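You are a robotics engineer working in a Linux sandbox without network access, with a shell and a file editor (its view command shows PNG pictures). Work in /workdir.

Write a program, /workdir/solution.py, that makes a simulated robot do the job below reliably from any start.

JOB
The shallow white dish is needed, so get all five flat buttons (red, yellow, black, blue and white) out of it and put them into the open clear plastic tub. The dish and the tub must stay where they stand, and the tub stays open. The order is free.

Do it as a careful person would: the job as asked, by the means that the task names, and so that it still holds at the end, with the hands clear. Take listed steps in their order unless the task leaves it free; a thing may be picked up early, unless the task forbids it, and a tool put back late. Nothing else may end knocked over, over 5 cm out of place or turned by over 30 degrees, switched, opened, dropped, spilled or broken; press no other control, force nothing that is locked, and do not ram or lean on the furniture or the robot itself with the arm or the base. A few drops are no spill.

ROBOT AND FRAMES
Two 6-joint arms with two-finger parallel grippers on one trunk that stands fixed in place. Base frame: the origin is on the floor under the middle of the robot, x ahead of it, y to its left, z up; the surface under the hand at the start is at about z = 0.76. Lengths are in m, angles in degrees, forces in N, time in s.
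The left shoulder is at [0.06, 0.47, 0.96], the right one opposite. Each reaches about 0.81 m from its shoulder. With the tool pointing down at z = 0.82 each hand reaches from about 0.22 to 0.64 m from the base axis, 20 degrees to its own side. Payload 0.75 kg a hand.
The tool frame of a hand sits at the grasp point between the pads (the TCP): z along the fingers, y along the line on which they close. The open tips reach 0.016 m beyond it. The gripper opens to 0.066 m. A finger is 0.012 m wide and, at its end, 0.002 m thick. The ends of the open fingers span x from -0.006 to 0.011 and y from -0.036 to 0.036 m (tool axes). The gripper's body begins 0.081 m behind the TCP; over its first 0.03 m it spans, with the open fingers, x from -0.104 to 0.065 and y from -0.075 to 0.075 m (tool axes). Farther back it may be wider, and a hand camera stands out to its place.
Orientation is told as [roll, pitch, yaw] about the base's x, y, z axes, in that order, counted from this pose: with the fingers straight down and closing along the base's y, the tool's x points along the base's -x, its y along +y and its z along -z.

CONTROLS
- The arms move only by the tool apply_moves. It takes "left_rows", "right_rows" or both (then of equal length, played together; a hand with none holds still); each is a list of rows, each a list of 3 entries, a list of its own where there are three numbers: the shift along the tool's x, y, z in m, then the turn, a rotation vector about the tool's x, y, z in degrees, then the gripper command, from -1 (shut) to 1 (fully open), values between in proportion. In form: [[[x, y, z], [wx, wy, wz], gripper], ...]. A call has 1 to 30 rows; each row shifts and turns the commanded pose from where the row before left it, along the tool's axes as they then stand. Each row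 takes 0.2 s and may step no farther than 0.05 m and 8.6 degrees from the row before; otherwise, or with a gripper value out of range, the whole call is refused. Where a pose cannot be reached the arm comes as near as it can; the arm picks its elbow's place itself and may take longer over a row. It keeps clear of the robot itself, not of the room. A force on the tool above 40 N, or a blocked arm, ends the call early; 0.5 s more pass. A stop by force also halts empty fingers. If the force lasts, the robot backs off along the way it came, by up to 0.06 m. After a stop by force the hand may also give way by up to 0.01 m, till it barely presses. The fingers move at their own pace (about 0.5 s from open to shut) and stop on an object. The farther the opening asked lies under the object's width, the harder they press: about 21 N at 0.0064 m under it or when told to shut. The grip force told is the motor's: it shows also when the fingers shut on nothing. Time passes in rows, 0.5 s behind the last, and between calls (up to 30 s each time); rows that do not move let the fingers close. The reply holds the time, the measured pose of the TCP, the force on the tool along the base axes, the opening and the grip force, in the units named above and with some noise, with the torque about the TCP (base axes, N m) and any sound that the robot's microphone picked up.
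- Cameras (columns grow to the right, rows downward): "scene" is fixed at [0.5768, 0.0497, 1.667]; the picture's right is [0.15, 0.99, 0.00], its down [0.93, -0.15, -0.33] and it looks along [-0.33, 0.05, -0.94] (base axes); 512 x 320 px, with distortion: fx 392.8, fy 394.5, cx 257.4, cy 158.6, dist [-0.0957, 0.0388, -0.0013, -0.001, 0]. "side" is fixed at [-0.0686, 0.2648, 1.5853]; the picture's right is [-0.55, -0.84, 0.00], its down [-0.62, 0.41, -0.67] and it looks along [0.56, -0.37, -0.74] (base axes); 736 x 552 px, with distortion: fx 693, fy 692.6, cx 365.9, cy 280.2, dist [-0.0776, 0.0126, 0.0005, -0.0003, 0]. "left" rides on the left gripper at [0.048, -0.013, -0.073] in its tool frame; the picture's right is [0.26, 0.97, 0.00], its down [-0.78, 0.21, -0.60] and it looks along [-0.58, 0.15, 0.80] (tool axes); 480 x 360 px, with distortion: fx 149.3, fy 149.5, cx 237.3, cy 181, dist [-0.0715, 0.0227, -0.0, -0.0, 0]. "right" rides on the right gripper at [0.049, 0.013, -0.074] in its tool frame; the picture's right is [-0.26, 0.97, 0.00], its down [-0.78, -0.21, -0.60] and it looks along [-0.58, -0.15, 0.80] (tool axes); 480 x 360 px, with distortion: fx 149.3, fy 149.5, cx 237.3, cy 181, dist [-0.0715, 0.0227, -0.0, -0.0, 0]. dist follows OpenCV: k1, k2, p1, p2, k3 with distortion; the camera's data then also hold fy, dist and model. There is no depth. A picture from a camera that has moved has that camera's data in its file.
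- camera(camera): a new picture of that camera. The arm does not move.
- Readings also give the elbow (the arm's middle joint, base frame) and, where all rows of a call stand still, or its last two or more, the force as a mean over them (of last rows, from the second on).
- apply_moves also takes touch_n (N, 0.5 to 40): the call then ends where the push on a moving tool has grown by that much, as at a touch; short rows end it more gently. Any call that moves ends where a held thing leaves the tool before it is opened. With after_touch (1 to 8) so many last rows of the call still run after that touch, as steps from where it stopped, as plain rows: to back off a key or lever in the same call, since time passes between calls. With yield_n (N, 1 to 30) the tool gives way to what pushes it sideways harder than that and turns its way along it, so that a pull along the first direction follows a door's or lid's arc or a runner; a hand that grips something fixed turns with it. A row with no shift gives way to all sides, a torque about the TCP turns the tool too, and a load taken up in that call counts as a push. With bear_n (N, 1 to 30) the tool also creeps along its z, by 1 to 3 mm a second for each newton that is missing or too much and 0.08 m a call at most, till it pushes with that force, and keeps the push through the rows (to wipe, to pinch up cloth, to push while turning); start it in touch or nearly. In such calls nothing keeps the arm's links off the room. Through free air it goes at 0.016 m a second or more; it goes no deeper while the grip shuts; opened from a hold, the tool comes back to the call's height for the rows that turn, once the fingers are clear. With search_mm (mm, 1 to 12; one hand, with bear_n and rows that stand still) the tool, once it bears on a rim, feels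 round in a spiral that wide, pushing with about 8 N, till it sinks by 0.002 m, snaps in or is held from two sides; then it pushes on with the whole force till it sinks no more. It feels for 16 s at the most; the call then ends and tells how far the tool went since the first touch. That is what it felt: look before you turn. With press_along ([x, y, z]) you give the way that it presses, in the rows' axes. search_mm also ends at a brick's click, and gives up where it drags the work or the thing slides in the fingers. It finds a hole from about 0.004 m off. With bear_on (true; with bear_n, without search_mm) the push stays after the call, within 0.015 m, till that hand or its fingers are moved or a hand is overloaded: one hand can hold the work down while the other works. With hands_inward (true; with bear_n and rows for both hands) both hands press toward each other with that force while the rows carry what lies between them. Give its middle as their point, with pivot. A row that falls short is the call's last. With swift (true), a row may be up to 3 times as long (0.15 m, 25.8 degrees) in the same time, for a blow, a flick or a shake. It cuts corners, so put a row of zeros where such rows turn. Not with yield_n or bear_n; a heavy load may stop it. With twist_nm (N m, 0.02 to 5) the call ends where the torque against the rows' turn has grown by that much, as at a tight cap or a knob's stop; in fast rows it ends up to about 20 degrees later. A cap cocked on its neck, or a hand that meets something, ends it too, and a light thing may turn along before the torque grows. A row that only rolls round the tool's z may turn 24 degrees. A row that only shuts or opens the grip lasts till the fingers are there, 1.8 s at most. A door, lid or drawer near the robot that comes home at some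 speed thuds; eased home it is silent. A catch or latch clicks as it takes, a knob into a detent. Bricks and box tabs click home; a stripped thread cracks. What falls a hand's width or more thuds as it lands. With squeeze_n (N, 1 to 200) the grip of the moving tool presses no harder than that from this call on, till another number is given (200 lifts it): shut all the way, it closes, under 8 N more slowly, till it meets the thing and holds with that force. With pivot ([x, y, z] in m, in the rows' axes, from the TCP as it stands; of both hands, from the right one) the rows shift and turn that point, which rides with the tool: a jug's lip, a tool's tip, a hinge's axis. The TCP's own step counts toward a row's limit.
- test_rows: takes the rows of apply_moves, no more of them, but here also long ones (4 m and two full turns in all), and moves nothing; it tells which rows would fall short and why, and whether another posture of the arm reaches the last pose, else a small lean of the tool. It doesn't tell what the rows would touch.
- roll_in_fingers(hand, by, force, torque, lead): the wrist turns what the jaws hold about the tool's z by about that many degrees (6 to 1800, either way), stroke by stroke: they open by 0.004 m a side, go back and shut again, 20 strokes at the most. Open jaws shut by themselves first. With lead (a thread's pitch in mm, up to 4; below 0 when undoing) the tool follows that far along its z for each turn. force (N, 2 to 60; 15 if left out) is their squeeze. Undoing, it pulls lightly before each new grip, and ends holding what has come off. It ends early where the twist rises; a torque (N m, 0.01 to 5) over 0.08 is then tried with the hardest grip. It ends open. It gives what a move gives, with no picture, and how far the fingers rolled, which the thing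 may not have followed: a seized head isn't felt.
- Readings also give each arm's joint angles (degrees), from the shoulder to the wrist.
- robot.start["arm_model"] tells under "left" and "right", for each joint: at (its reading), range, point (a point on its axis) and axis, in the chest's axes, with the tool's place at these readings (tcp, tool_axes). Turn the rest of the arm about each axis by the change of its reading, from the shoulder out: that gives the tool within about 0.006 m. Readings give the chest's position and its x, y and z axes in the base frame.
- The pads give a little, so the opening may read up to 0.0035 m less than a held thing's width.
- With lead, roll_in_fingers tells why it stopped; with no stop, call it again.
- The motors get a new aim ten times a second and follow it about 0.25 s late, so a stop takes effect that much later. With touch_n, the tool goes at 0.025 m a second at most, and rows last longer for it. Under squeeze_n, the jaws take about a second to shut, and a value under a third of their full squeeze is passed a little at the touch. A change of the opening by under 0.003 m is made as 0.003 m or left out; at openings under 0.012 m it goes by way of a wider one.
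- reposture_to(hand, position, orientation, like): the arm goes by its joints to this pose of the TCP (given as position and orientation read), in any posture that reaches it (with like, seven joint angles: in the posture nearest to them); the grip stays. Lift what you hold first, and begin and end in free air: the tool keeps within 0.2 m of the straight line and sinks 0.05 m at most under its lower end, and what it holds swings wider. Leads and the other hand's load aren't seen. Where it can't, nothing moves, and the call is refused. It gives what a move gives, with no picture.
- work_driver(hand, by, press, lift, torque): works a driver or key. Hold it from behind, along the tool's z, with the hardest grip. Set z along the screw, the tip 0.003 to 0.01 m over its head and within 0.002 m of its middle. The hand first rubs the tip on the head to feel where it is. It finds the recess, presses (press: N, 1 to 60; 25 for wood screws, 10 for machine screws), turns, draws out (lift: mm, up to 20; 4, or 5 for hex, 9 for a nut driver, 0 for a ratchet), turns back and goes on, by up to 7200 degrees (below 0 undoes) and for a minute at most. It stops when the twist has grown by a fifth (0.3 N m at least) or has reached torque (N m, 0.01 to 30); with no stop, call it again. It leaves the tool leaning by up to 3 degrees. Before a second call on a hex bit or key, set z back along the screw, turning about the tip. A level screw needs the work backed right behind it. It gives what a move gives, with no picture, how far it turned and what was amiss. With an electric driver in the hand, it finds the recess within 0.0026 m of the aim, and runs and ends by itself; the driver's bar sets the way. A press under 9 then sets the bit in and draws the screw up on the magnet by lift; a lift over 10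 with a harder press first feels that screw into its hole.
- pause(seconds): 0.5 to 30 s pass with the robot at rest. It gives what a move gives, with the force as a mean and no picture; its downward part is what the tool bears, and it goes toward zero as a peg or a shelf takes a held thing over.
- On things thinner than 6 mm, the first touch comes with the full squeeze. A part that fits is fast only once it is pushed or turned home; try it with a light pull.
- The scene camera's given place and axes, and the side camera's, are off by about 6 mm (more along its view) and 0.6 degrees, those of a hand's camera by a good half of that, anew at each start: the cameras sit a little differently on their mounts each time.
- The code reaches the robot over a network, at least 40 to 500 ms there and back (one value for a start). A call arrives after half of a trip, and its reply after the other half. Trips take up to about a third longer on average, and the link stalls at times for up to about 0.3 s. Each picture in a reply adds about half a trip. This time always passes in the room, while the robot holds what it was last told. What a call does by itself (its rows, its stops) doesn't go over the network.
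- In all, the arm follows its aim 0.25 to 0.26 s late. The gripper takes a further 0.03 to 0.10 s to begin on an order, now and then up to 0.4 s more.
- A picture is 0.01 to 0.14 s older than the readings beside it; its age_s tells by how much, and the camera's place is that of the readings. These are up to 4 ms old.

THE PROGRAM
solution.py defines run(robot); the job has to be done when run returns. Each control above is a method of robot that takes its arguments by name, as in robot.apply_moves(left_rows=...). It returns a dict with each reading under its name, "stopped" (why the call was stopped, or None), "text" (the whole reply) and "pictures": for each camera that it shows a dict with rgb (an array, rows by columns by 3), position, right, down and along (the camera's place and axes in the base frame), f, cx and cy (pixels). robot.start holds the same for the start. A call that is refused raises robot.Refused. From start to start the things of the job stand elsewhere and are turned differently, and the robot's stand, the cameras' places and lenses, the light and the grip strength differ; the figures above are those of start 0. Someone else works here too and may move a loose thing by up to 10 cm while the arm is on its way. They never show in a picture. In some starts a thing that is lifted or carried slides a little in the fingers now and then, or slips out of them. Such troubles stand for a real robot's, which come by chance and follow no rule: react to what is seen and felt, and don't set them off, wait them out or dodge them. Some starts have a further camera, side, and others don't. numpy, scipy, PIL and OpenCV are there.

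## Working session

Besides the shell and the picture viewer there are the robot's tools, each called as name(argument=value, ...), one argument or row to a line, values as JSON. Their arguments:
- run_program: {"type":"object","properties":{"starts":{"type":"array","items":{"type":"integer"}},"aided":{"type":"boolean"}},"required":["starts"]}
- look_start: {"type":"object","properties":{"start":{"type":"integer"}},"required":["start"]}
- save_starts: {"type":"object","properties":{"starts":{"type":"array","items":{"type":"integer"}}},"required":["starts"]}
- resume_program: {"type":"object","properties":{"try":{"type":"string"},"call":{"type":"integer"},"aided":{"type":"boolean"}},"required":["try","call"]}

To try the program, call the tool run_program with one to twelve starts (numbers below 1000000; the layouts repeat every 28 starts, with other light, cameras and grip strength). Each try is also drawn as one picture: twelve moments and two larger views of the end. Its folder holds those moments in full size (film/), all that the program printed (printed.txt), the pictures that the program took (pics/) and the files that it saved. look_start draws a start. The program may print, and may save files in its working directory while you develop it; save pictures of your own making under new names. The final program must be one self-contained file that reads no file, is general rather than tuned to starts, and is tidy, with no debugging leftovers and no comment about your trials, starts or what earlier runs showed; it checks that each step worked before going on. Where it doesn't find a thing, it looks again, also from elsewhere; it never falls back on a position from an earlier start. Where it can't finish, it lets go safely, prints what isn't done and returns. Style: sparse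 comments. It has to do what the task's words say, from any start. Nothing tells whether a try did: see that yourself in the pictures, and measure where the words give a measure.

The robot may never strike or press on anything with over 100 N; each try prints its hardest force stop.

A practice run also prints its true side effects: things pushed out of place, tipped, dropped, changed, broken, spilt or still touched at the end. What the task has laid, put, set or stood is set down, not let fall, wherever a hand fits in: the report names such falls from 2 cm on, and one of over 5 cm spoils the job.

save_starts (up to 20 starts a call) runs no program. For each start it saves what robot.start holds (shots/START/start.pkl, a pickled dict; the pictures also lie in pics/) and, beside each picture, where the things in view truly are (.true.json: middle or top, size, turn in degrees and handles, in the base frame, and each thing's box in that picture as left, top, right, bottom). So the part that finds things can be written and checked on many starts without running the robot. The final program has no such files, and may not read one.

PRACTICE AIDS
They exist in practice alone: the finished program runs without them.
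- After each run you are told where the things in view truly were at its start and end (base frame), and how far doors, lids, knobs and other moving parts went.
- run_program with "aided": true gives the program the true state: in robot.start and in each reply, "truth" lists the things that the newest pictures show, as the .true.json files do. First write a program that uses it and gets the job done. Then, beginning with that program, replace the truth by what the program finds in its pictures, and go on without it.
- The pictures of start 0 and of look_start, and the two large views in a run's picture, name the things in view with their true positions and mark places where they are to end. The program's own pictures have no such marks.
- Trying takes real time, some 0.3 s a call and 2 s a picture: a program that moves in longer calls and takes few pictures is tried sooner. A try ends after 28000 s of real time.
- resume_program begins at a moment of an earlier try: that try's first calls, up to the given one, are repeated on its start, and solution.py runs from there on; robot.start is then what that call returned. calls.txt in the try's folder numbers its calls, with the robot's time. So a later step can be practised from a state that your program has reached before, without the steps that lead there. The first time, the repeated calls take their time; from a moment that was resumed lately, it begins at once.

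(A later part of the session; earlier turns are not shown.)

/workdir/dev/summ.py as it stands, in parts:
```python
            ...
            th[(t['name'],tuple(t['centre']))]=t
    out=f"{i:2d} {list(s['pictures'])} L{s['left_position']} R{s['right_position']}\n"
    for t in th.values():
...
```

View /workdir/dev/sheet0.png

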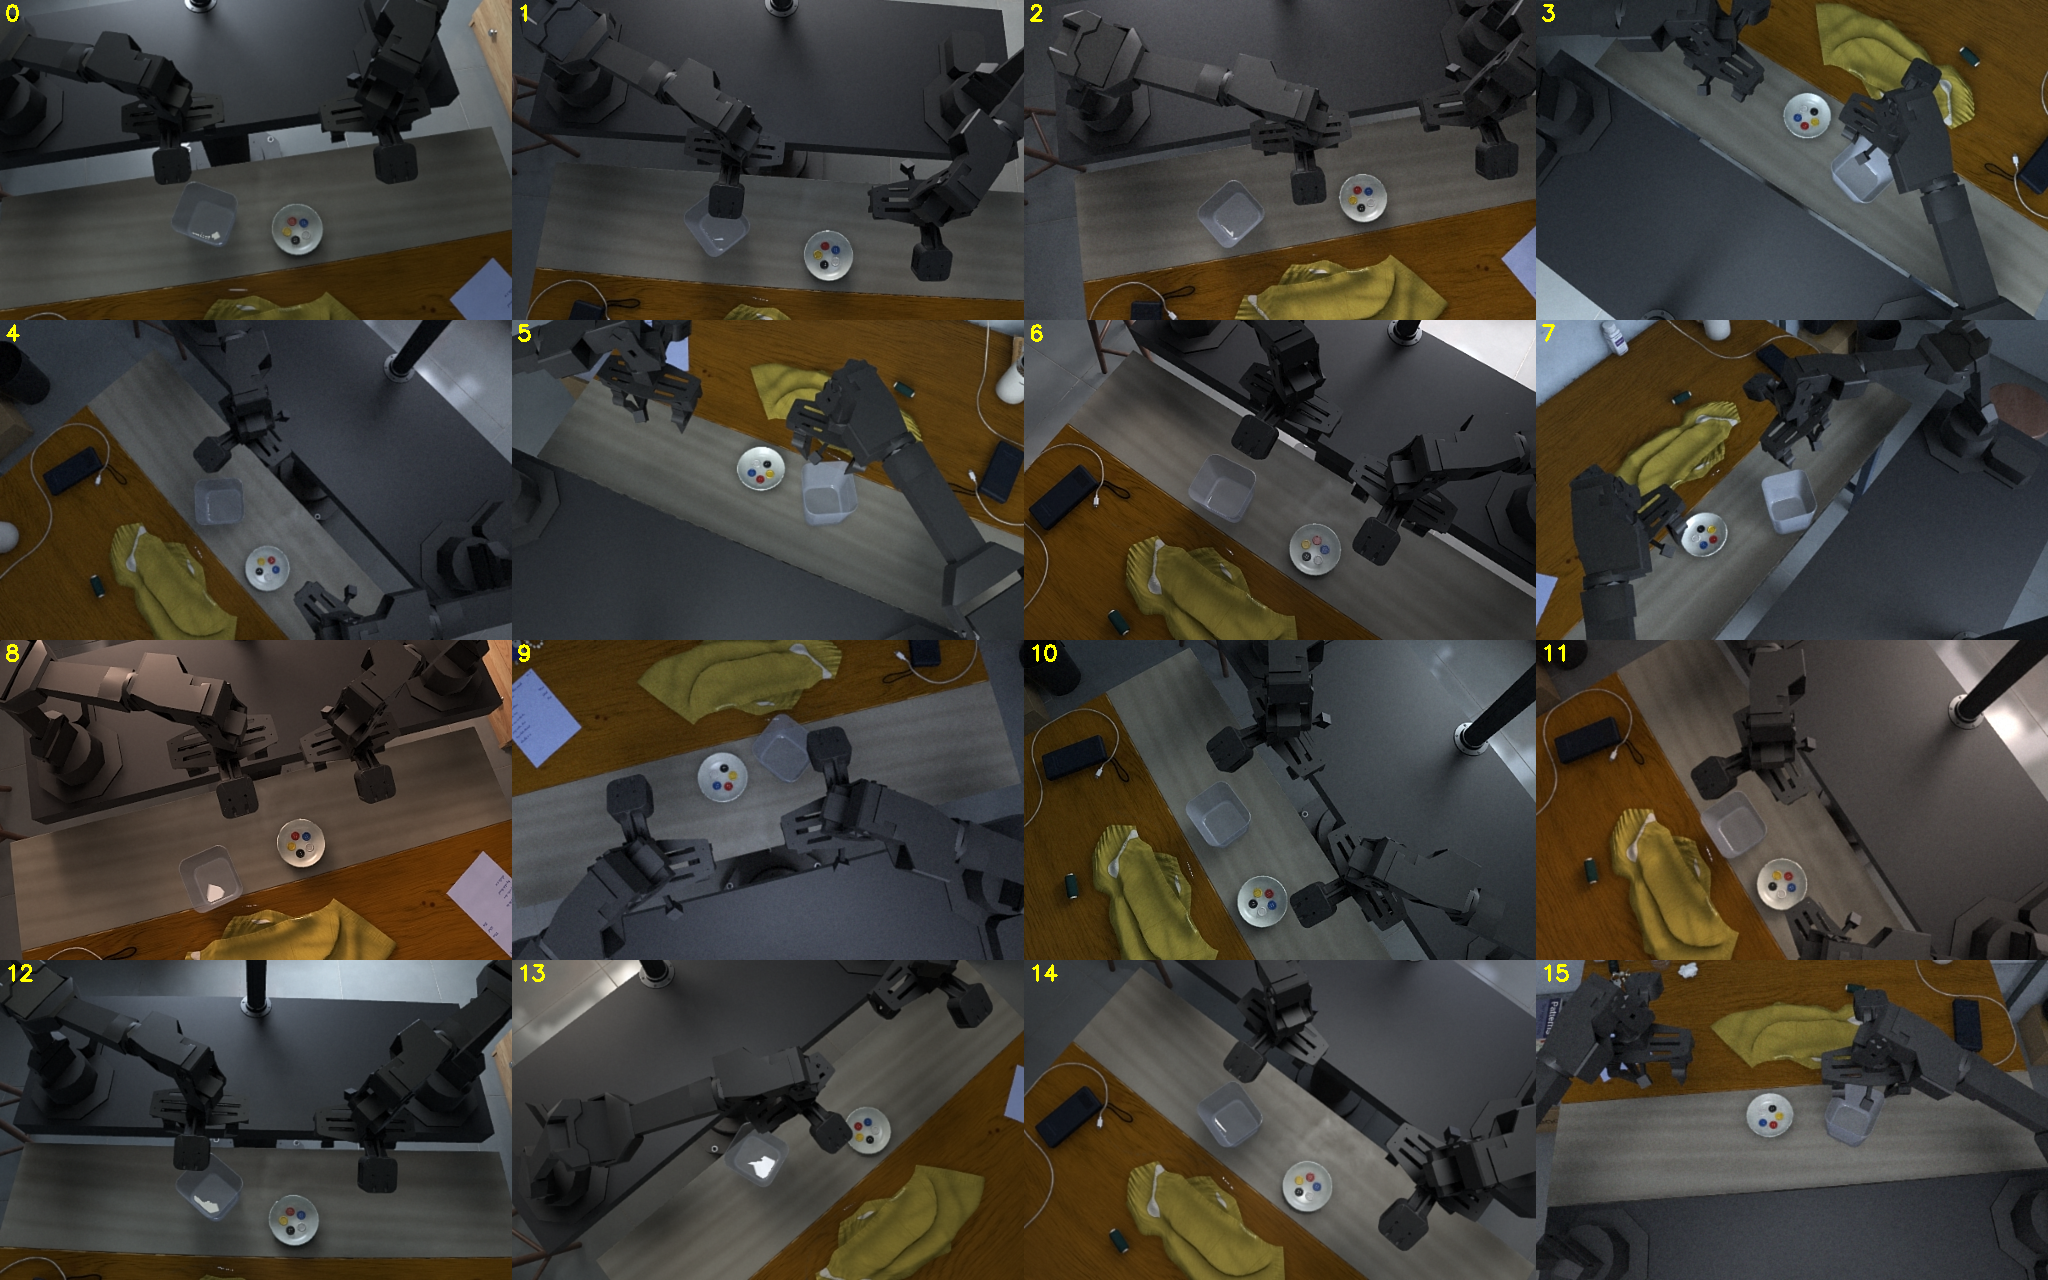

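View /workdir/dev/sheet1.png

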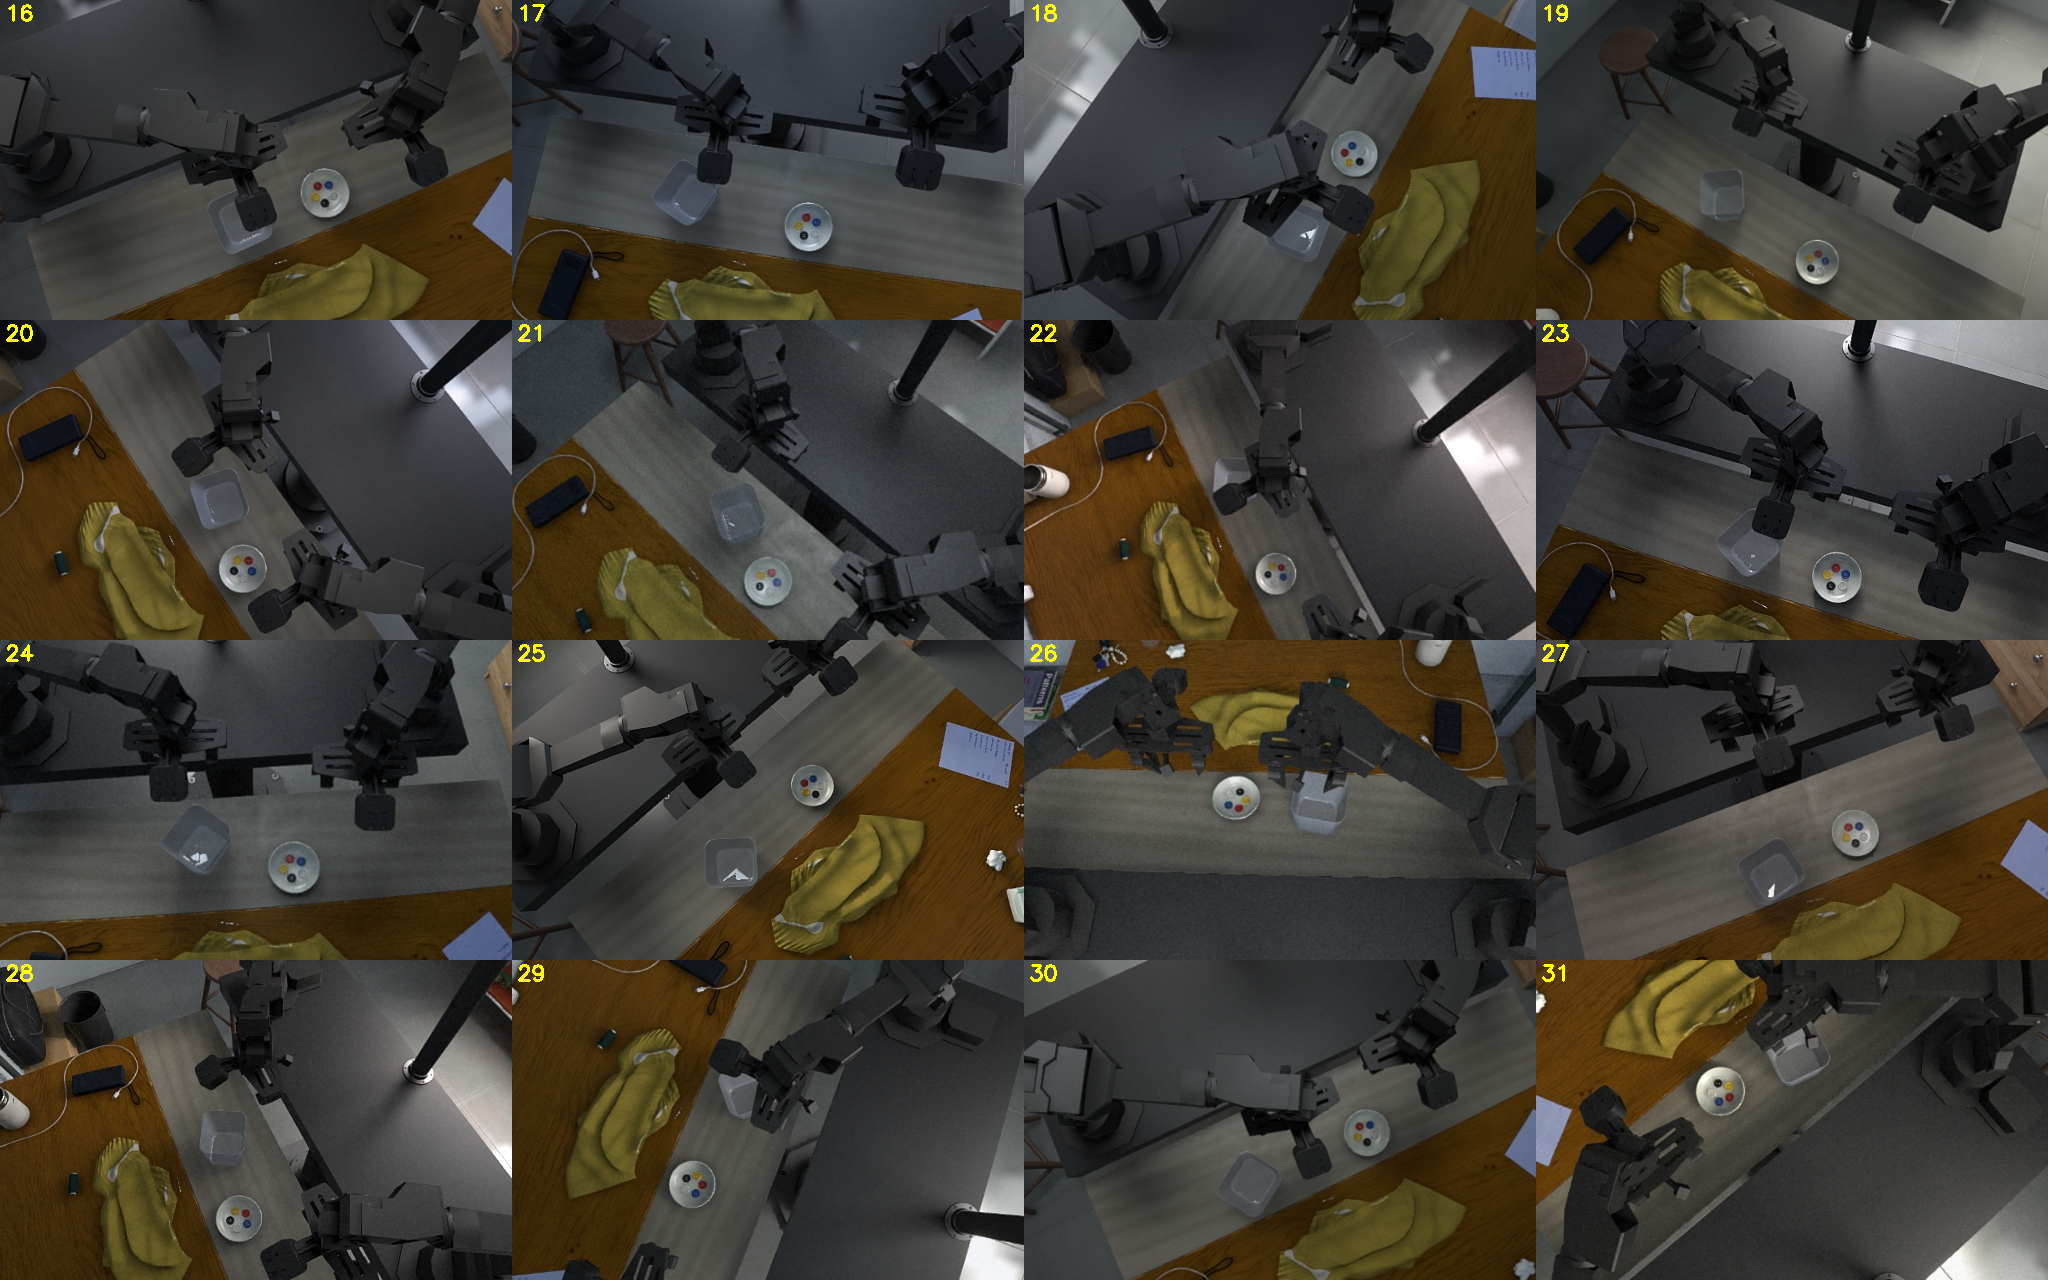

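```bash
cd /workdir; python3 - <<'E'
import pickle, numpy as np, cv2, json
ims=[]
for i in range(12):
    s=pickle.load(open(f'/workdir/shots/{i}/start.pkl','rb'))
    p=s['pictures']['side']
    print(i,p['position'],p['along'],p['f'],p['rgb'].shape, s['pictures']['scene']['position'],s['pictures']['scene']['f'], s['pictures']['left']['f'],s['pictures']['left']['rgb'].shape)
    im=p['rgb'][:,:,::-1].copy()
    im=cv2.resize(im,(640,480))
    cv2.putText(im,str(i),(5,20),0,0.7,(0,255,255),2); ims.append(im)
cv2.imwrite(f'/workdir/dev/sheet0.png',np.vstack([np.hstack(ims[r*3:r*3+3]) for r in range(4)]))
s=pickle.load(open(f'/workdir/shots/0/start.pkl','rb'))
im=s['pictures']['side']['rgb'][280:480,170:450,::-1]
cv2.imwrite('dev/z.png',cv2.resize(im,None,fx=5,fy=5,interpolation=cv2.INTER_CUBIC))
E
```

```text
0 [-0.0686  0.2648  1.5853] [ 0.5582 -0.366  -0.7446] 693.0 (552, 736, 3) [0.5768 0.0497 1.667 ] 392.8 149.3 (360, 480, 3)
1 [ 0.7955 -0.3764  1.3834] [-0.6488  0.4808 -0.5898] 664.9 (552, 736, 3) [0.4504 0.0124 1.7185] 392.8 149.3 (360, 480, 3)
2 [0.9762 0.2271 1.803 ] [-0.5788 -0.2753 -0.7676] 693.0 (552, 736, 3) [ 0.4277 -0.1013  1.7284] 392.8 149.3 (360, 480, 3)
3 [ 0.6884 -0.3821  1.4749] [-0.5143  0.4384 -0.7371] 693.0 (552, 736, 3) [ 0.1081 -0.1459  1.7008] 392.8 149.3 (360, 480, 3)
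4 [0.8155 0.5211 1.8481] [-0.4225 -0.467  -0.7768] 693.0 (552, 736, 3) [0.4077 0.0835 1.7231] 350.7 149.3 (360, 480, 3)
5 [0.8551 0.0571 1.3747] [-0.8033 -0.1793 -0.568 ] 598.0 (552, 736, 3) [ 0.0172 -0.1701  1.6447] 392.8 149.3 (360, 480, 3)
6 [ 0.5077 -0.5921  1.3712] [-0.3431  0.733  -0.5874] 684.2 (552, 736, 3) [0.5237 0.1084 1.6604] 392.8 149.3 (360, 480, 3)
7 [0.8276 0.1486 1.4939] [-0.6943 -0.0734 -0.7159] 639.5 (552, 736, 3) [0.0412 0.2772 1.687 ] 392.8 149.3 (360, 480, 3)
8 [0.7414 0.6538 1.5943] [-0.411  -0.6977 -0.5868] 693.0 (552, 736, 3) [ 0.4813 -0.1362  1.684 ] 379.3 149.3 (360, 480, 3)
9 [0.576  0.5177 1.3707] [-0.3171 -0.7689 -0.5551] 596.7 (552, 736, 3) [ 0.2721 -0.0228  1.6908] 392.8 149.3 (360, 480, 3)
10 [ 0.2819 -0.6012  1.4653] [ 0.0271  0.7276 -0.6855] 693.0 (552, 736, 3) [0.4011 0.0767 1.6962] 385.4 149.3 (360, 480, 3)
11 [0.736  0.8159 1.5637] [-0.3962 -0.7373 -0.5473] 693.0 (552, 736, 3) [0.3466 0.0951 1.6958] 392.8 149.3 (360, 480, 3)
```

View /workdir/dev/sheet0.png

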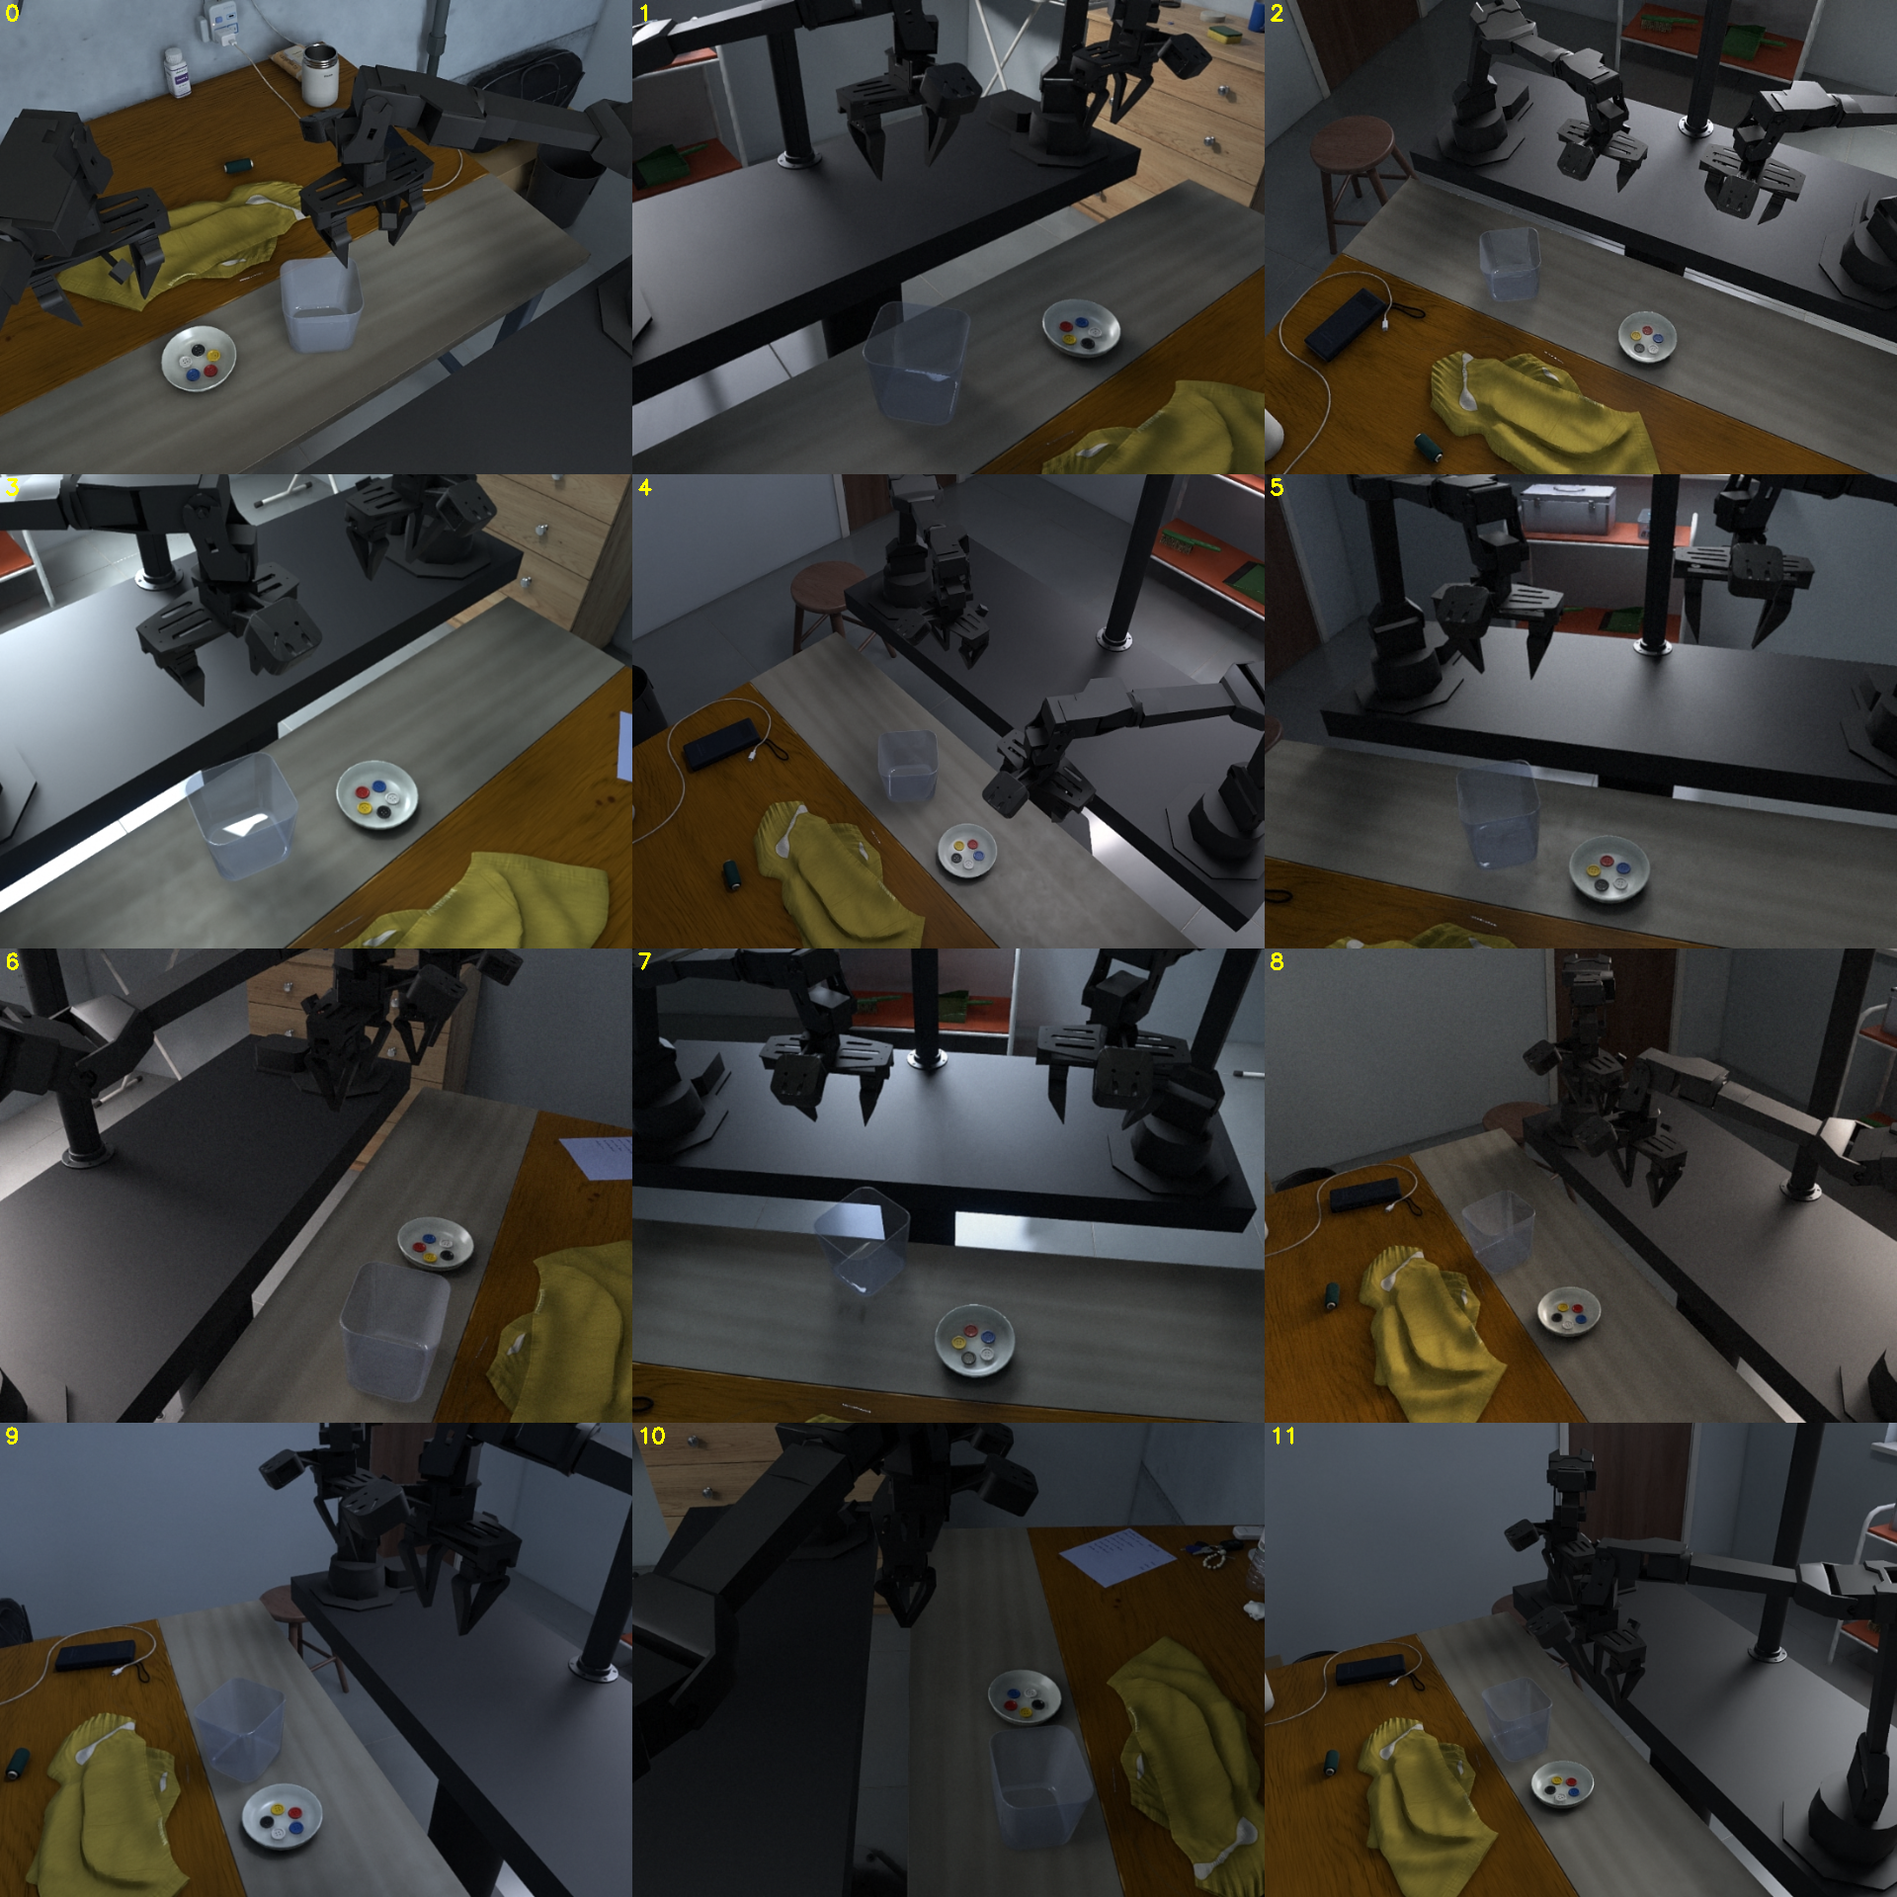

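View /workdir/dev/z.png

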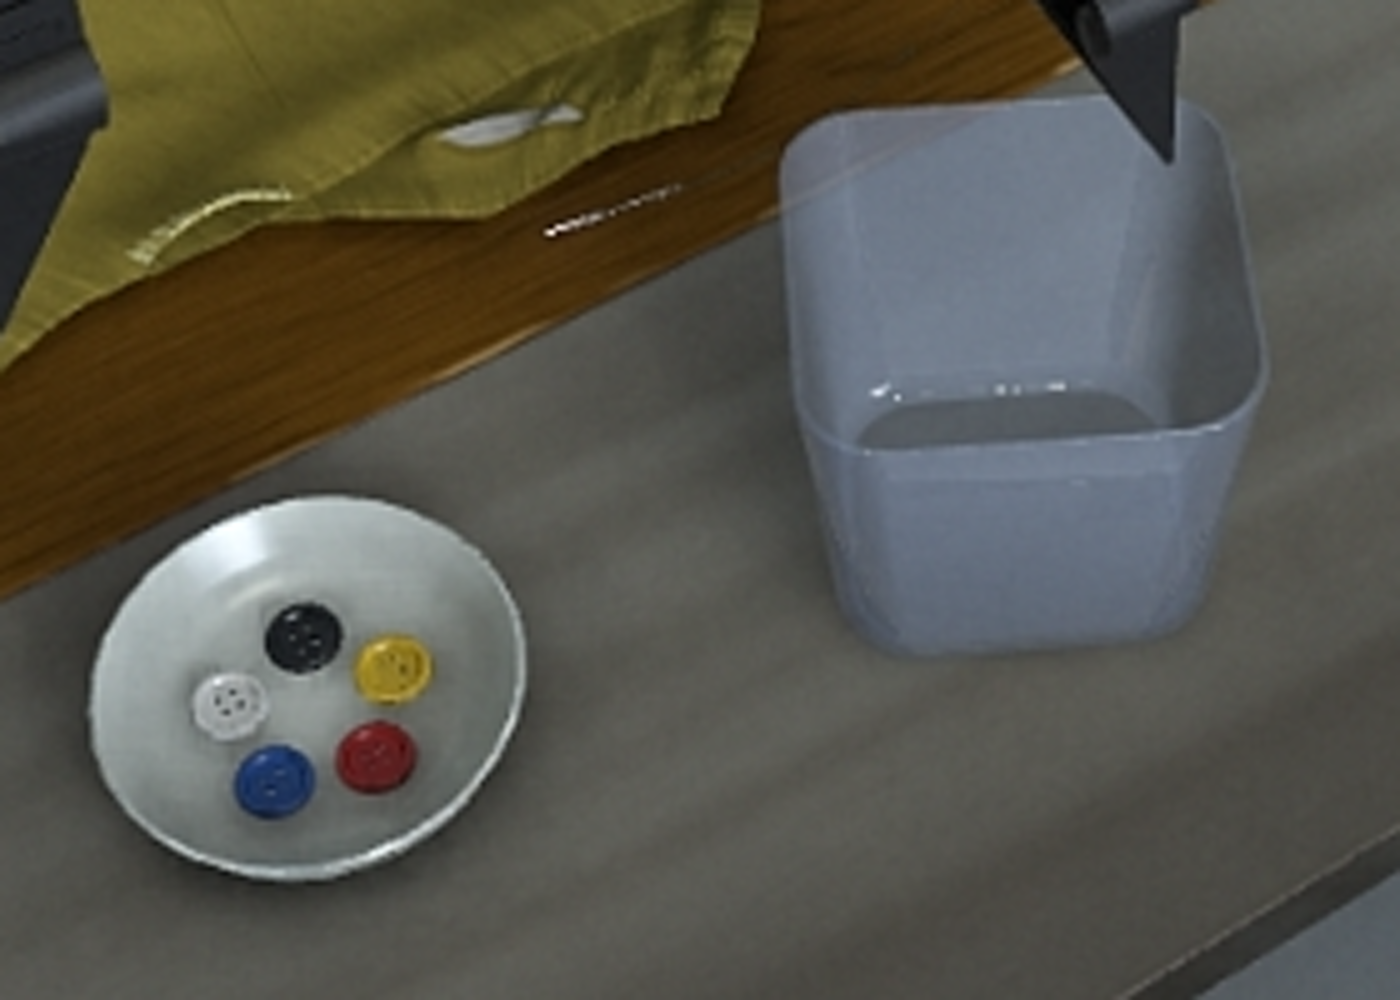

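```bash
cd /workdir; cat > solution.py <<'E'
import numpy as np, pickle
from scipy.spatial.transform import Rotation as Rot
R0=np.diag([-1.,1.,-1.])
def rot(rpy): return Rot.from_euler('xyz',rpy,degrees=True).as_matrix()@R0
LOG=[]
def run(robot):
    st={'r':robot.start}
    def show(tag,r,h='left'):
        st['r']=r; LOG.append((tag,r))
        print(tag,'t',r['time'],r[h+'_position'],r[h+'_orientation'],'F',r[h+'_force'],'gap',r[h+'_finger_gap'],r[h+'_grasp_force'],r['stopped'],list(r.get('pictures',{})))
    def move(h,p,rpy,g,tag='',step=0.03,**kw):
        r=st['r']; P=np.array(r[h+'_position']); R=rot(r[h+'_orientation']); T=rot(rpy)
        d=np.array(p)-P; w=Rot.from_matrix(R.T@T).as_rotvec()
        n=int(max(1,np.ceil(np.linalg.norm(d)/step),np.ceil(np.degrees(np.linalg.norm(w))/7)))
        rows=[]
        for i in range(n):
            Ri=R@Rot.from_rotvec(w*i/n).as_matrix()
            rows.append([list(Ri.T@d/n),list(np.degrees(w/n)),g])
        show(tag,robot.apply_moves(**{h+'_rows':rows},**kw),h)
    def rel(d,g,tag,n=1,**kw):
        R=rot(st['r']['left_orientation'])
        show(tag,robot.apply_moves(left_rows=[[list(R.T@np.array(d)/n),[0,0,0],g]]*n,**kw))
    tr=robot.start['truth']; print(tr)
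    move('right',[0.25,-0.40,1.06],[0,0,0],1,'park')
    print(st['r']['text'])
    move('left',[0.43,0.15,0.90],[0,0,0],0,'above')
    print(st['r']['text']); print(st['r'].keys())
    c=robot.camera(camera='left'); print(c.keys(), c['text']); LOG.append(('cam',c))
    rel([0,0,0],0,'still')
    move('left',[0.43,0.15,0.90],[0,0,0],0,'corr')
    move('left',[0.43,0.15,0.90],[0,0,0],0,'corr')
    for ax in range(3):
        for s in (1,-1):
            for k in range(4):
                d=np.zeros(3); d[ax]=0.002*s
                rel(d,0,f'step{ax}{s}')
    move('left',[0.43,0.15,0.83],[0,0,0],-1,'low')
    LOG.append(('cam',robot.camera(camera='left')))
    LOG.append(('cam',robot.camera(camera='side')))
    move('left',[0.43,0.15,0.80],[0,0,0],-1,'low')
    LOG.append(('cam',robot.camera(camera='left')))
    rel([0,0,-0.03],-1,'touch',n=10,touch_n=3)
    print(st['r']['text'])
    LOG.append(('cam',robot.camera(camera='left')))
    LOG.append(('cam',robot.camera(camera='side')))
    for k in range(4): rel([0,0,-0.002],-1,'press')
    rel([0,0,0.1],-1,'up',n=4)
    pickle.dump(LOG,open('log.pkl','wb'))
E
```

```text
(no output)
```

run_program(
  starts=[0],
  aided=true,
)

```text
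start 0: the program ran to its end; ended at 37 s after 43 calls; force stops 0; side effects: none; picture: runs/003_start0/film.png
truly, at the start (base frame, m): button middle [0.43, 0.127, 0.766], turned -90.0 degrees; plastic tub middle [0.383, -0.044, 0.818], turned 152.0 degrees; button middle [0.408, 0.143, 0.766], turned -90.0 degrees; button middle [0.452, 0.143, 0.766], turned -90.0 degrees; button middle [0.416, 0.169, 0.766], turned -90.0 degrees; button middle [0.444, 0.169, 0.766], turned -90.0 degrees; button dish middle [0.43, 0.15, 0.772], turned -90.0 degrees; sewing thread middle [0.585, -0.168, 0.76]
truly, at the end (base frame, m): button middle [0.428, 0.128, 0.766], turned -90.0 degrees; plastic tub middle [0.383, -0.044, 0.818], turned 152.0 degrees; button middle [0.406, 0.144, 0.766], turned -90.0 degrees; button middle [0.45, 0.145, 0.766], turned -90.0 degrees; button middle [0.414, 0.17, 0.766], turned -90.0 degrees; button middle [0.442, 0.171, 0.766], turned -90.0 degrees; button dish middle [0.428, 0.152, 0.772], turned -90.0 degrees; threaded needle middle [0.541, -0.003, 0.76], turned -9.0 degrees; pair of shorts middle [0.667, 0.054, 0.766], its own corners [[0.589, 0.187, 0.761], [0.575, 0.191, 0.761], [0.605, -0.171, 0.762], [0.555, -0.047, 0.762]], 56% lying open; sewing thread middle [0.585, -0.168, 0.76]; wrist strap middle [0.576, -0.33, 0.762]
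 t 22.6 [0.4291, 0.1508, 0.8929] [0.5, 0.6, 0.0] F [-7.9, 7.9, -7.2] gap 0.033 0.0 None []
step21 t 23.4 [0.4288, 0.151, 0.8933] [0.6, 0.7, 0.0] F [-7.5, 7.0, -7.5] gap 0.033 0.1 None []
step21 t 24.2 [0.4287, 0.1512, 0.8941] [0.7, 0.8, 0.0] F [-6.9, 7.2, -7.1] gap 0.033 0.0 None []
step2-1 t 25.0 [0.4288, 0.1508, 0.8952] [0.7, 0.7, 0.0] F [-4.7, 5.4, -5.0] gap 0.033 0.0 None []
step2-1 t 25.8 [0.4293, 0.1503, 0.8954] [0.6, 0.6, 0.0] F [3.4, -2.0, -1.1] gap 0.033 0.0 None []
step2-1 t 26.6 [0.43, 0.1497, 0.8952] [0.4, 0.4, 0.0] F [5.0, -4.3, 0.2] gap 0.033 0.1 None []
step2-1 t 27.4 [0.4308, 0.149, 0.8955] [0.2, 0.2, 0.0] F [5.3, -5.3, 1.2] gap 0.033 0.1 None []
low t 28.6 [0.4325, 0.1477, 0.8411] [-0.7, -0.9, 0.0] F [3.7, -3.3, 5.4] gap 0.0 16.1 None []
low t 29.9 [0.4303, 0.149, 0.7994] [-0.2, 0.0, 0.1] F [3.3, -4.7, 5.8] gap 0.0 16.7 None []
touch t 32.4 [0.4301, 0.1492, 0.7795] [-0.2, 0.0, 0.1] F [-5.1, 4.5, -0.2] gap 0.0 16.8 stopped in row 9 (left hand): the force on the tool changed by as much as was asked; the commanded pose now lies on the row's line, as far along as the tool got []
time: 32.4
left_position: [0.4301, 0.1492, 0.7795]
left_orientation: [-0.2, 0.0, 0.1]
left_force: [-5.1, 4.5, -0.2]
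left_ft_torque: [-0.33, -0.3, -0.01]
left_finger_gap: 0.0
left_grasp_force: 16.8
left_joint angles: [40.9, 40.8, 0.0, 83.4, 0.2, 55.7, 40.8]
left_elbow: [0.2418, 0.3119, 1.1479]
right_position: [0.2491, -0.4, 1.0569]
right_orientation: [1.0, 0.4, -0.1]
right_force: [-0.6, 1.6, -1.2]
right_ft_torque: [-0.06, -0.07, -0.04]
right_finger_gap: 0.0659
right_grasp_force: 0.0
right_joint angles: [19.2, -29.9, 0.0, 118.6, 1.1, 91.5, 19.3]
right_elbow: [-0.0321, -0.5019, 1.25]
left joints allow a turn about the tool's z of: [210.0, -130.0]
chest position: [-0.0001, -0.0, 0.9599]
chest axes: [[1.0, 0.0, 0.0], [0.0, 1.0, 0.0], [0.0, 0.0, 1.0]]
stopped in row 9 (left hand): the force on the tool changed by as much as was asked; the commanded pose now lies on the row's line, as far along as the tool got
press t 33.5 [0.4297, 0.1495, 0.7796] [-0.1, 0.1, 0.1] F [-6.1, 6.0, 1.6] gap 0.0 16.5 None []
press t 34.3 [0.4298, 0.1494, 0.7796] [-0.1, 0.1, 0.1] F [-5.8, 4.0, 3.4] gap 0.0 16.2 None []
press t 35.1 [0.4304, 0.1489, 0.7795] [-0.2, -0.1, 0.1] F [-5.7, 6.2, 5.0] gap 0.0 16.5 None []
press t 36.0 [0.4311, 0.1486, 0.7799] [-0.3, -0.2, 0.1] F [-6.1, 5.1, 6.4] gap 0.0 16.4 None []
up t 37.4 [0.4266, 0.1522, 0.8564] [1.0, 1.4, 0.1] F [-2.8, 2.1, -9.0] gap 0.0 15.9 None []
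```

```bash
cd /workdir; ls runs/003_start0 runs/003_start0/*/; cat runs/003_start0/printed.txt | cut -c1-400; cat runs/003_start0/calls.txt | head -8
```

```text
runs/003_start0:
calls.txt
film
film.png
log.pkl
pics
printed.txt
solution.py

runs/003_start0/film/:
00_0s.png
01_5s.png
02_5s.png
03_10s.png
04_16s.png
05_16s.png
06_22s.png
07_22s.png
08_27s.png
09_32s.png
10_32s.png
11_37s.png

runs/003_start0/pics/:
000_left.json
000_left.png
000_right.json
000_right.png
000_scene.json
000_scene.png
000_side.json
000_side.png
004_left.json
004_left.png
037_left.json
037_left.png
038_side.json
038_side.png
040_left.json
040_left.png
043_left.json
043_left.png
044_side.json
044_side.png
[{'name': 'button', 'centre': [0.43, 0.127, 0.766], 'size': [0.022, 0.021, 0.004], 'yaw': -90.0, 'tilt': 0, 'foot_top_z': [0.764, 0.768]}, {'name': 'plastic tub', 'centre': [0.383, -0.044, 0.818], 'size': [0.112, 0.12, 0.116], 'yaw': 152.0, 'tilt': 0, 'foot_top_z': [0.76, 0.876]}, {'name': 'button', 'centre': [0.408, 0.143, 0.766], 'size': [0.022, 0.021, 0.004], 'yaw': -90.0, 'tilt': 0, 'foot_top_
park t 3.2 [0.252, -0.3974, 1.0579] [0.9, 0.1, 0.0] F [10.1, 4.4, 4.4] gap 0.0659 0.0 None []
time: 3.2
left_position: [0.3449, 0.2372, 1.0963]
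left_orientation: [0.5, 0.4, 0.0]
left_force: [2.6, -1.9, 3.4]
left_ft_torque: [0.11, 0.2, -0.02]
left_finger_gap: 0.0659
left_grasp_force: 0.0
left_joint angles: [39.3, 2.5, 0.0, 80.1, -0.1, 98.1, 39.2]
left_elbow: [0.1161, 0.4239, 1.2568]
right_position: [0.252, -0.3974, 1.0579]
right_orientation: [0.9, 0.1, 0.0]
right_force: [10.1, 4.4, 4.4]
right_ft_torque: [0.09, -0.41, -0.08]
right_finger_gap: 0.0659
right_grasp_force: 0.0
right_joint angles: [19.9, -29.3, 0.0, 118.0, 0.9, 91.2, 19.8]
right_elbow: [-0.029, -0.5019, 1.2511]
right joints allow a turn about the tool's z of: [150.0, -190.0]
chest position: [-0.0001, -0.0, 0.9599]
chest axes: [[1.0, 0.0, 0.0], [0.0, 1.0, 0.0], [0.0, 0.0, 1.0]]
above t 5.4 [0.4285, 0.1525, 0.9015] [0.4, 0.3, 0.0] F [-14.2, 12.8, -1.2] gap 0.033 0.1 None []
time: 5.4
left_position: [0.4285, 0.1525, 0.9015]
left_orientation: [0.4, 0.3, 0.0]
left_force: [-14.2, 12.8, -1.2]
left_ft_torque: [0.35, 0.26, -0.07]
left_finger_gap: 0.033
left_grasp_force: 0.1
left_joint angles: [40.8, 30.0, 0.0, 77.2, 0.0, 73.3, 40.7]
left_elbow: [0.2129, 0.3382, 1.19]
right_position: [0.2514, -0.399, 1.0575]
right_orientation: [0.9, 0.2, -0.1]
right_force: [9.0, 5.2, 4.2]
right_ft_torque: [0.06, -0.4, -0.08]
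right_finger_gap: 0.0659
right_grasp_force: 0.1
right_joint angles: [19.4, -29.5, 0.0, 118.2, 0.9, 91.3, 19.5]
right_elbow: [-0.0312, -0.502, 1.25]
left joints allow a turn about the tool's z of: [210.0, -130.0]
chest position: [-0.0001, -0.0, 0.9599]
chest axes: [[1.0, 0.0, 0.0], [0.0, 1.0, 0.0], [0.0, 0.0, 1.0]]
dict_keys(['stopped', 'text', 'time', 'left_position', 'left_orientation', 'left_force', 'left_ft_torque', 'left_finger_gap', 'left_grasp_force', 'left_joint angles', 'left_elbow', 'right_position', 'right_orientation', 'right_force', 'right_ft_torque', 'right_finger_gap', 'right_grasp_force', 'right_joint angles', 'right_elbow', "left joints allow a turn about the tool's z of", 'chest position', 
dict_keys(['stopped', 'text', 'taken', 'truth', 'pictures']) taken
still t 6.4 [0.4293, 0.1517, 0.9009] [0.3, 0.3, 0.0] F [-13.9, 13.5, 0.0] gap 0.033 0.1 None []
corr t 7.2 [0.4309, 0.15, 0.9009] [-0.1, -0.2, 0.0] F [-9.0, 9.1, 1.7] gap 0.033 0.0 None []
corr t 8.0 [0.4307, 0.1493, 0.9011] [-0.2, -0.3, 0.0] F [-3.4, 3.7, 1.2] gap 0.033 0.1 None []
step01 t 8.8 [0.4307, 0.1493, 0.9001] [-0.1, -0.2, 0.0] F [-15.0, 13.6, -2.1] gap 0.033 0.1 None []
step01 t 9.6 [0.4326, 0.1482, 0.9005] [-0.3, -0.4, 0.0] F [-17.6, 13.7, -2.0] gap 0.033 0.1 None []
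step01 t 10.4 [0.4347, 0.1477, 0.8997] [-0.3, -0.5, 0.0] F [-16.9, 14.1, -3.3] gap 0.033 0.0 None []
step01 t 11.2 [0.4369, 0.1484, 0.8999] [-0.3, -0.4, 0.0] F [-17.4, 13.4, -3.2] gap 0.033 0.1 None []
step0-1 t 12.0 [0.437, 0.1483, 0.8999] [-0.3, -0.4, 0.0] F [-6.4, 6.3, 1.2] gap 0.033 0.0 None []
step0-1 t 12.8 [0.4369, 0.1482, 0.8999] [-0.3, -0.4, 0.0] F [8.0, -4.9, 4.4] gap 0.033 0.0 None []
step0-1 t 13.7 [0.4344, 0.1488, 0.897] [0.0, -0.1, 0.0] F [10.6, -7.0, 3.2] gap 0.033 0.1 None []
step0-1 t 14.5 [0.4326, 0.1492, 0.8945] [0.1, 0.1, 0.0] F [12.0, -9.2, 2.2] gap 0.033 0.1 None []
step11 t 15.3 [0.4311, 0.15, 0.8923] [0.3, 0.3, 0.0] F [12.6, -10.7, 2.7] gap 0.033 0.0 None []
step11 t 16.1 [0.4296, 0.151, 0.8903] [0.5, 0.5, 0.0] F [13.9, -12.8, 0.0] gap 0.033 0.1 None []
step11 t 16.9 [0.4296, 0.1534, 0.8882] [0.6, 0.7, 0.0] F [15.2, -13.2, 0.1] gap 0.033 0.0 None []
step11 t 17.7 [0.429, 0.1554, 0.8866] [0.8, 0.9, 0.0] F [17.2, -16.5, -0.4] gap 0.033 0.0 None []
step1-1 t 18.5 [0.429, 0.1555, 0.8867] [0.8, 0.9, 0.0] F [9.7, -8.2, -3.3] gap 0.033 0.1 None []
step1-1 t 19.3 [0.429, 0.1554, 0.8868] [0.8, 0.9, 0.0] F [4.3, -3.0, -3.5] gap 0.033 0.0 None []
step1-1 t 20.1 [0.4294, 0.1537, 0.8881] [0.6, 0.7, 0.0] F [-6.6, 7.3, -6.4] gap 0.033 0.1 None []
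step1-1 t 20.9 [0.4296, 0.1517, 0.8904] [0.5, 0.5, 0.0] F [-8.6, 8.6, -6.5] gap 0.033 0.0 None []
step21 t 21.7 [0.4293, 0.1514, 0.8914] [0.5, 0.5, 0.0] F [-8.4, 8.0, -6.5] gap 0.033 0.0 None []
step21 t 22.6 [0.4291, 0.1508, 0.8929] [0.5, 0.6, 0.0] F [-7.9, 7.9, -7.2] gap 0.033 0.0 None []
step21 t 23.4 [0.4288, 0.151, 0.8933] [0.6, 0.7, 0.0] F [-7.5, 7.0, -7.5] gap 0.033 0.1 None []
step21 t 24.2 [0.4287, 0.1512, 0.8941] [0.7, 0.8, 0.0] F [-6.9, 7.2, -7.1] gap 0.033 0.0 None []
step2-1 t 25.0 [0.4288, 0.1508, 0.8952] [0.7, 0.7, 0.0] F [-4.7, 5.4, -5.0] gap 0.033 0.0 None []
step2-1 t 25.8 [0.4293, 0.1503, 0.8954] [0.6, 0.6, 0.0] F [3.4, -2.0, -1.1] gap 0.033 0.0 None []
step2-1 t 26.6 [0.43, 0.1497, 0.8952] [0.4, 0.4, 0.0] F [5.0, -4.3, 0.2] gap 0.033 0.1 None []
step2-1 t 27.4 [0.4308, 0.149, 0.8955] [0.2, 0.2, 0.0] F [5.3, -5.3, 1.2] gap 0.033 0.1 None []
low t 28.6 [0.4325, 0.1477, 0.8411] [-0.7, -0.9, 0.0] F [3.7, -3.3, 5.4] gap 0.0 16.1 None []
low t 29.9 [0.4303, 0.149, 0.7994] [-0.2, 0.0, 0.1] F [3.3, -4.7, 5.8] gap 0.0 16.7 None []
touch t 32.4 [0.4301, 0.1492, 0.7795] [-0.2, 0.0, 0.1] F [-5.1, 4.5, -0.2] gap 0.0 16.8 stopped in row 9 (left hand): the force on the tool changed by as much as was asked; the commanded pose now lies on the row's line, as far along as the tool got []
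time: 32.4
left_position: [0.4301, 0.1492, 0.7795]
left_orientation: [-0.2, 0.0, 0.1]
left_force: [-5.1, 4.5, -0.2]
left_ft_torque: [-0.33, -0.3, -0.01]
left_finger_gap: 0.0
left_grasp_force: 16.8
left_joint angles: [40.9, 40.8, 0.0, 83.4, 0.2, 55.7, 40.8]
left_elbow: [0.2418, 0.3119, 1.1479]
right_position: [0.2491, -0.4, 1.0569]
right_orientation: [1.0, 0.4, -0.1]
right_force: [-0.6, 1.6, -1.2]
right_ft_torque: [-0.06, -0.07, -0.04]
right_finger_gap: 0.0659
right_grasp_force: 0.0
right_joint angles: [19.2, -29.9, 0.0, 118.6, 1.1, 91.5, 19.3]
right_elbow: [-0.0321, -0.5019, 1.25]
left joints allow a turn about the tool's z of: [210.0, -130.0]
chest position: [-0.0001, -0.0, 0.9599]
chest axes: [[1.0, 0.0, 0.0], [0.0, 1.0, 0.0], [0.0, 0.0, 1.0]]
stopped in row 9 (left hand): the force on the tool changed by as much as was asked; the commanded pose now lies on the row's line, as far along as the tool got
press t 33.5 [0.4297, 0.1495, 0.7796] [-0.1, 0.1, 0.1] F [-6.1, 6.0, 1.6] gap 0.0 16.5 None []
press t 34.3 [0.4298, 0.1494, 0.7796] [-0.1, 0.1, 0.1] F [-5.8, 4.0, 3.4] gap 0.0 16.2 None []
press t 35.1 [0.4304, 0.1489, 0.7795] [-0.2, -0.1, 0.1] F [-5.7, 6.2, 5.0] gap 0.0 16.5 None []
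press t 36.0 [0.4311, 0.1486, 0.7799] [-0.3, -0.2, 0.1] F [-6.1, 5.1, 6.4] gap 0.0 16.4 None []
up t 37.4 [0.4266, 0.1522, 0.8564] [1.0, 1.4, 0.1] F [-2.8, 2.1, -9.0] gap 0.0 15.9 None []
1 3.2 s apply_moves
2 5.4 s apply_moves
3 5.5 s camera
4 6.4 s apply_moves
5 7.2 s apply_moves
6 8.0 s apply_moves
7 8.8 s apply_moves
8 9.6 s apply_moves
```

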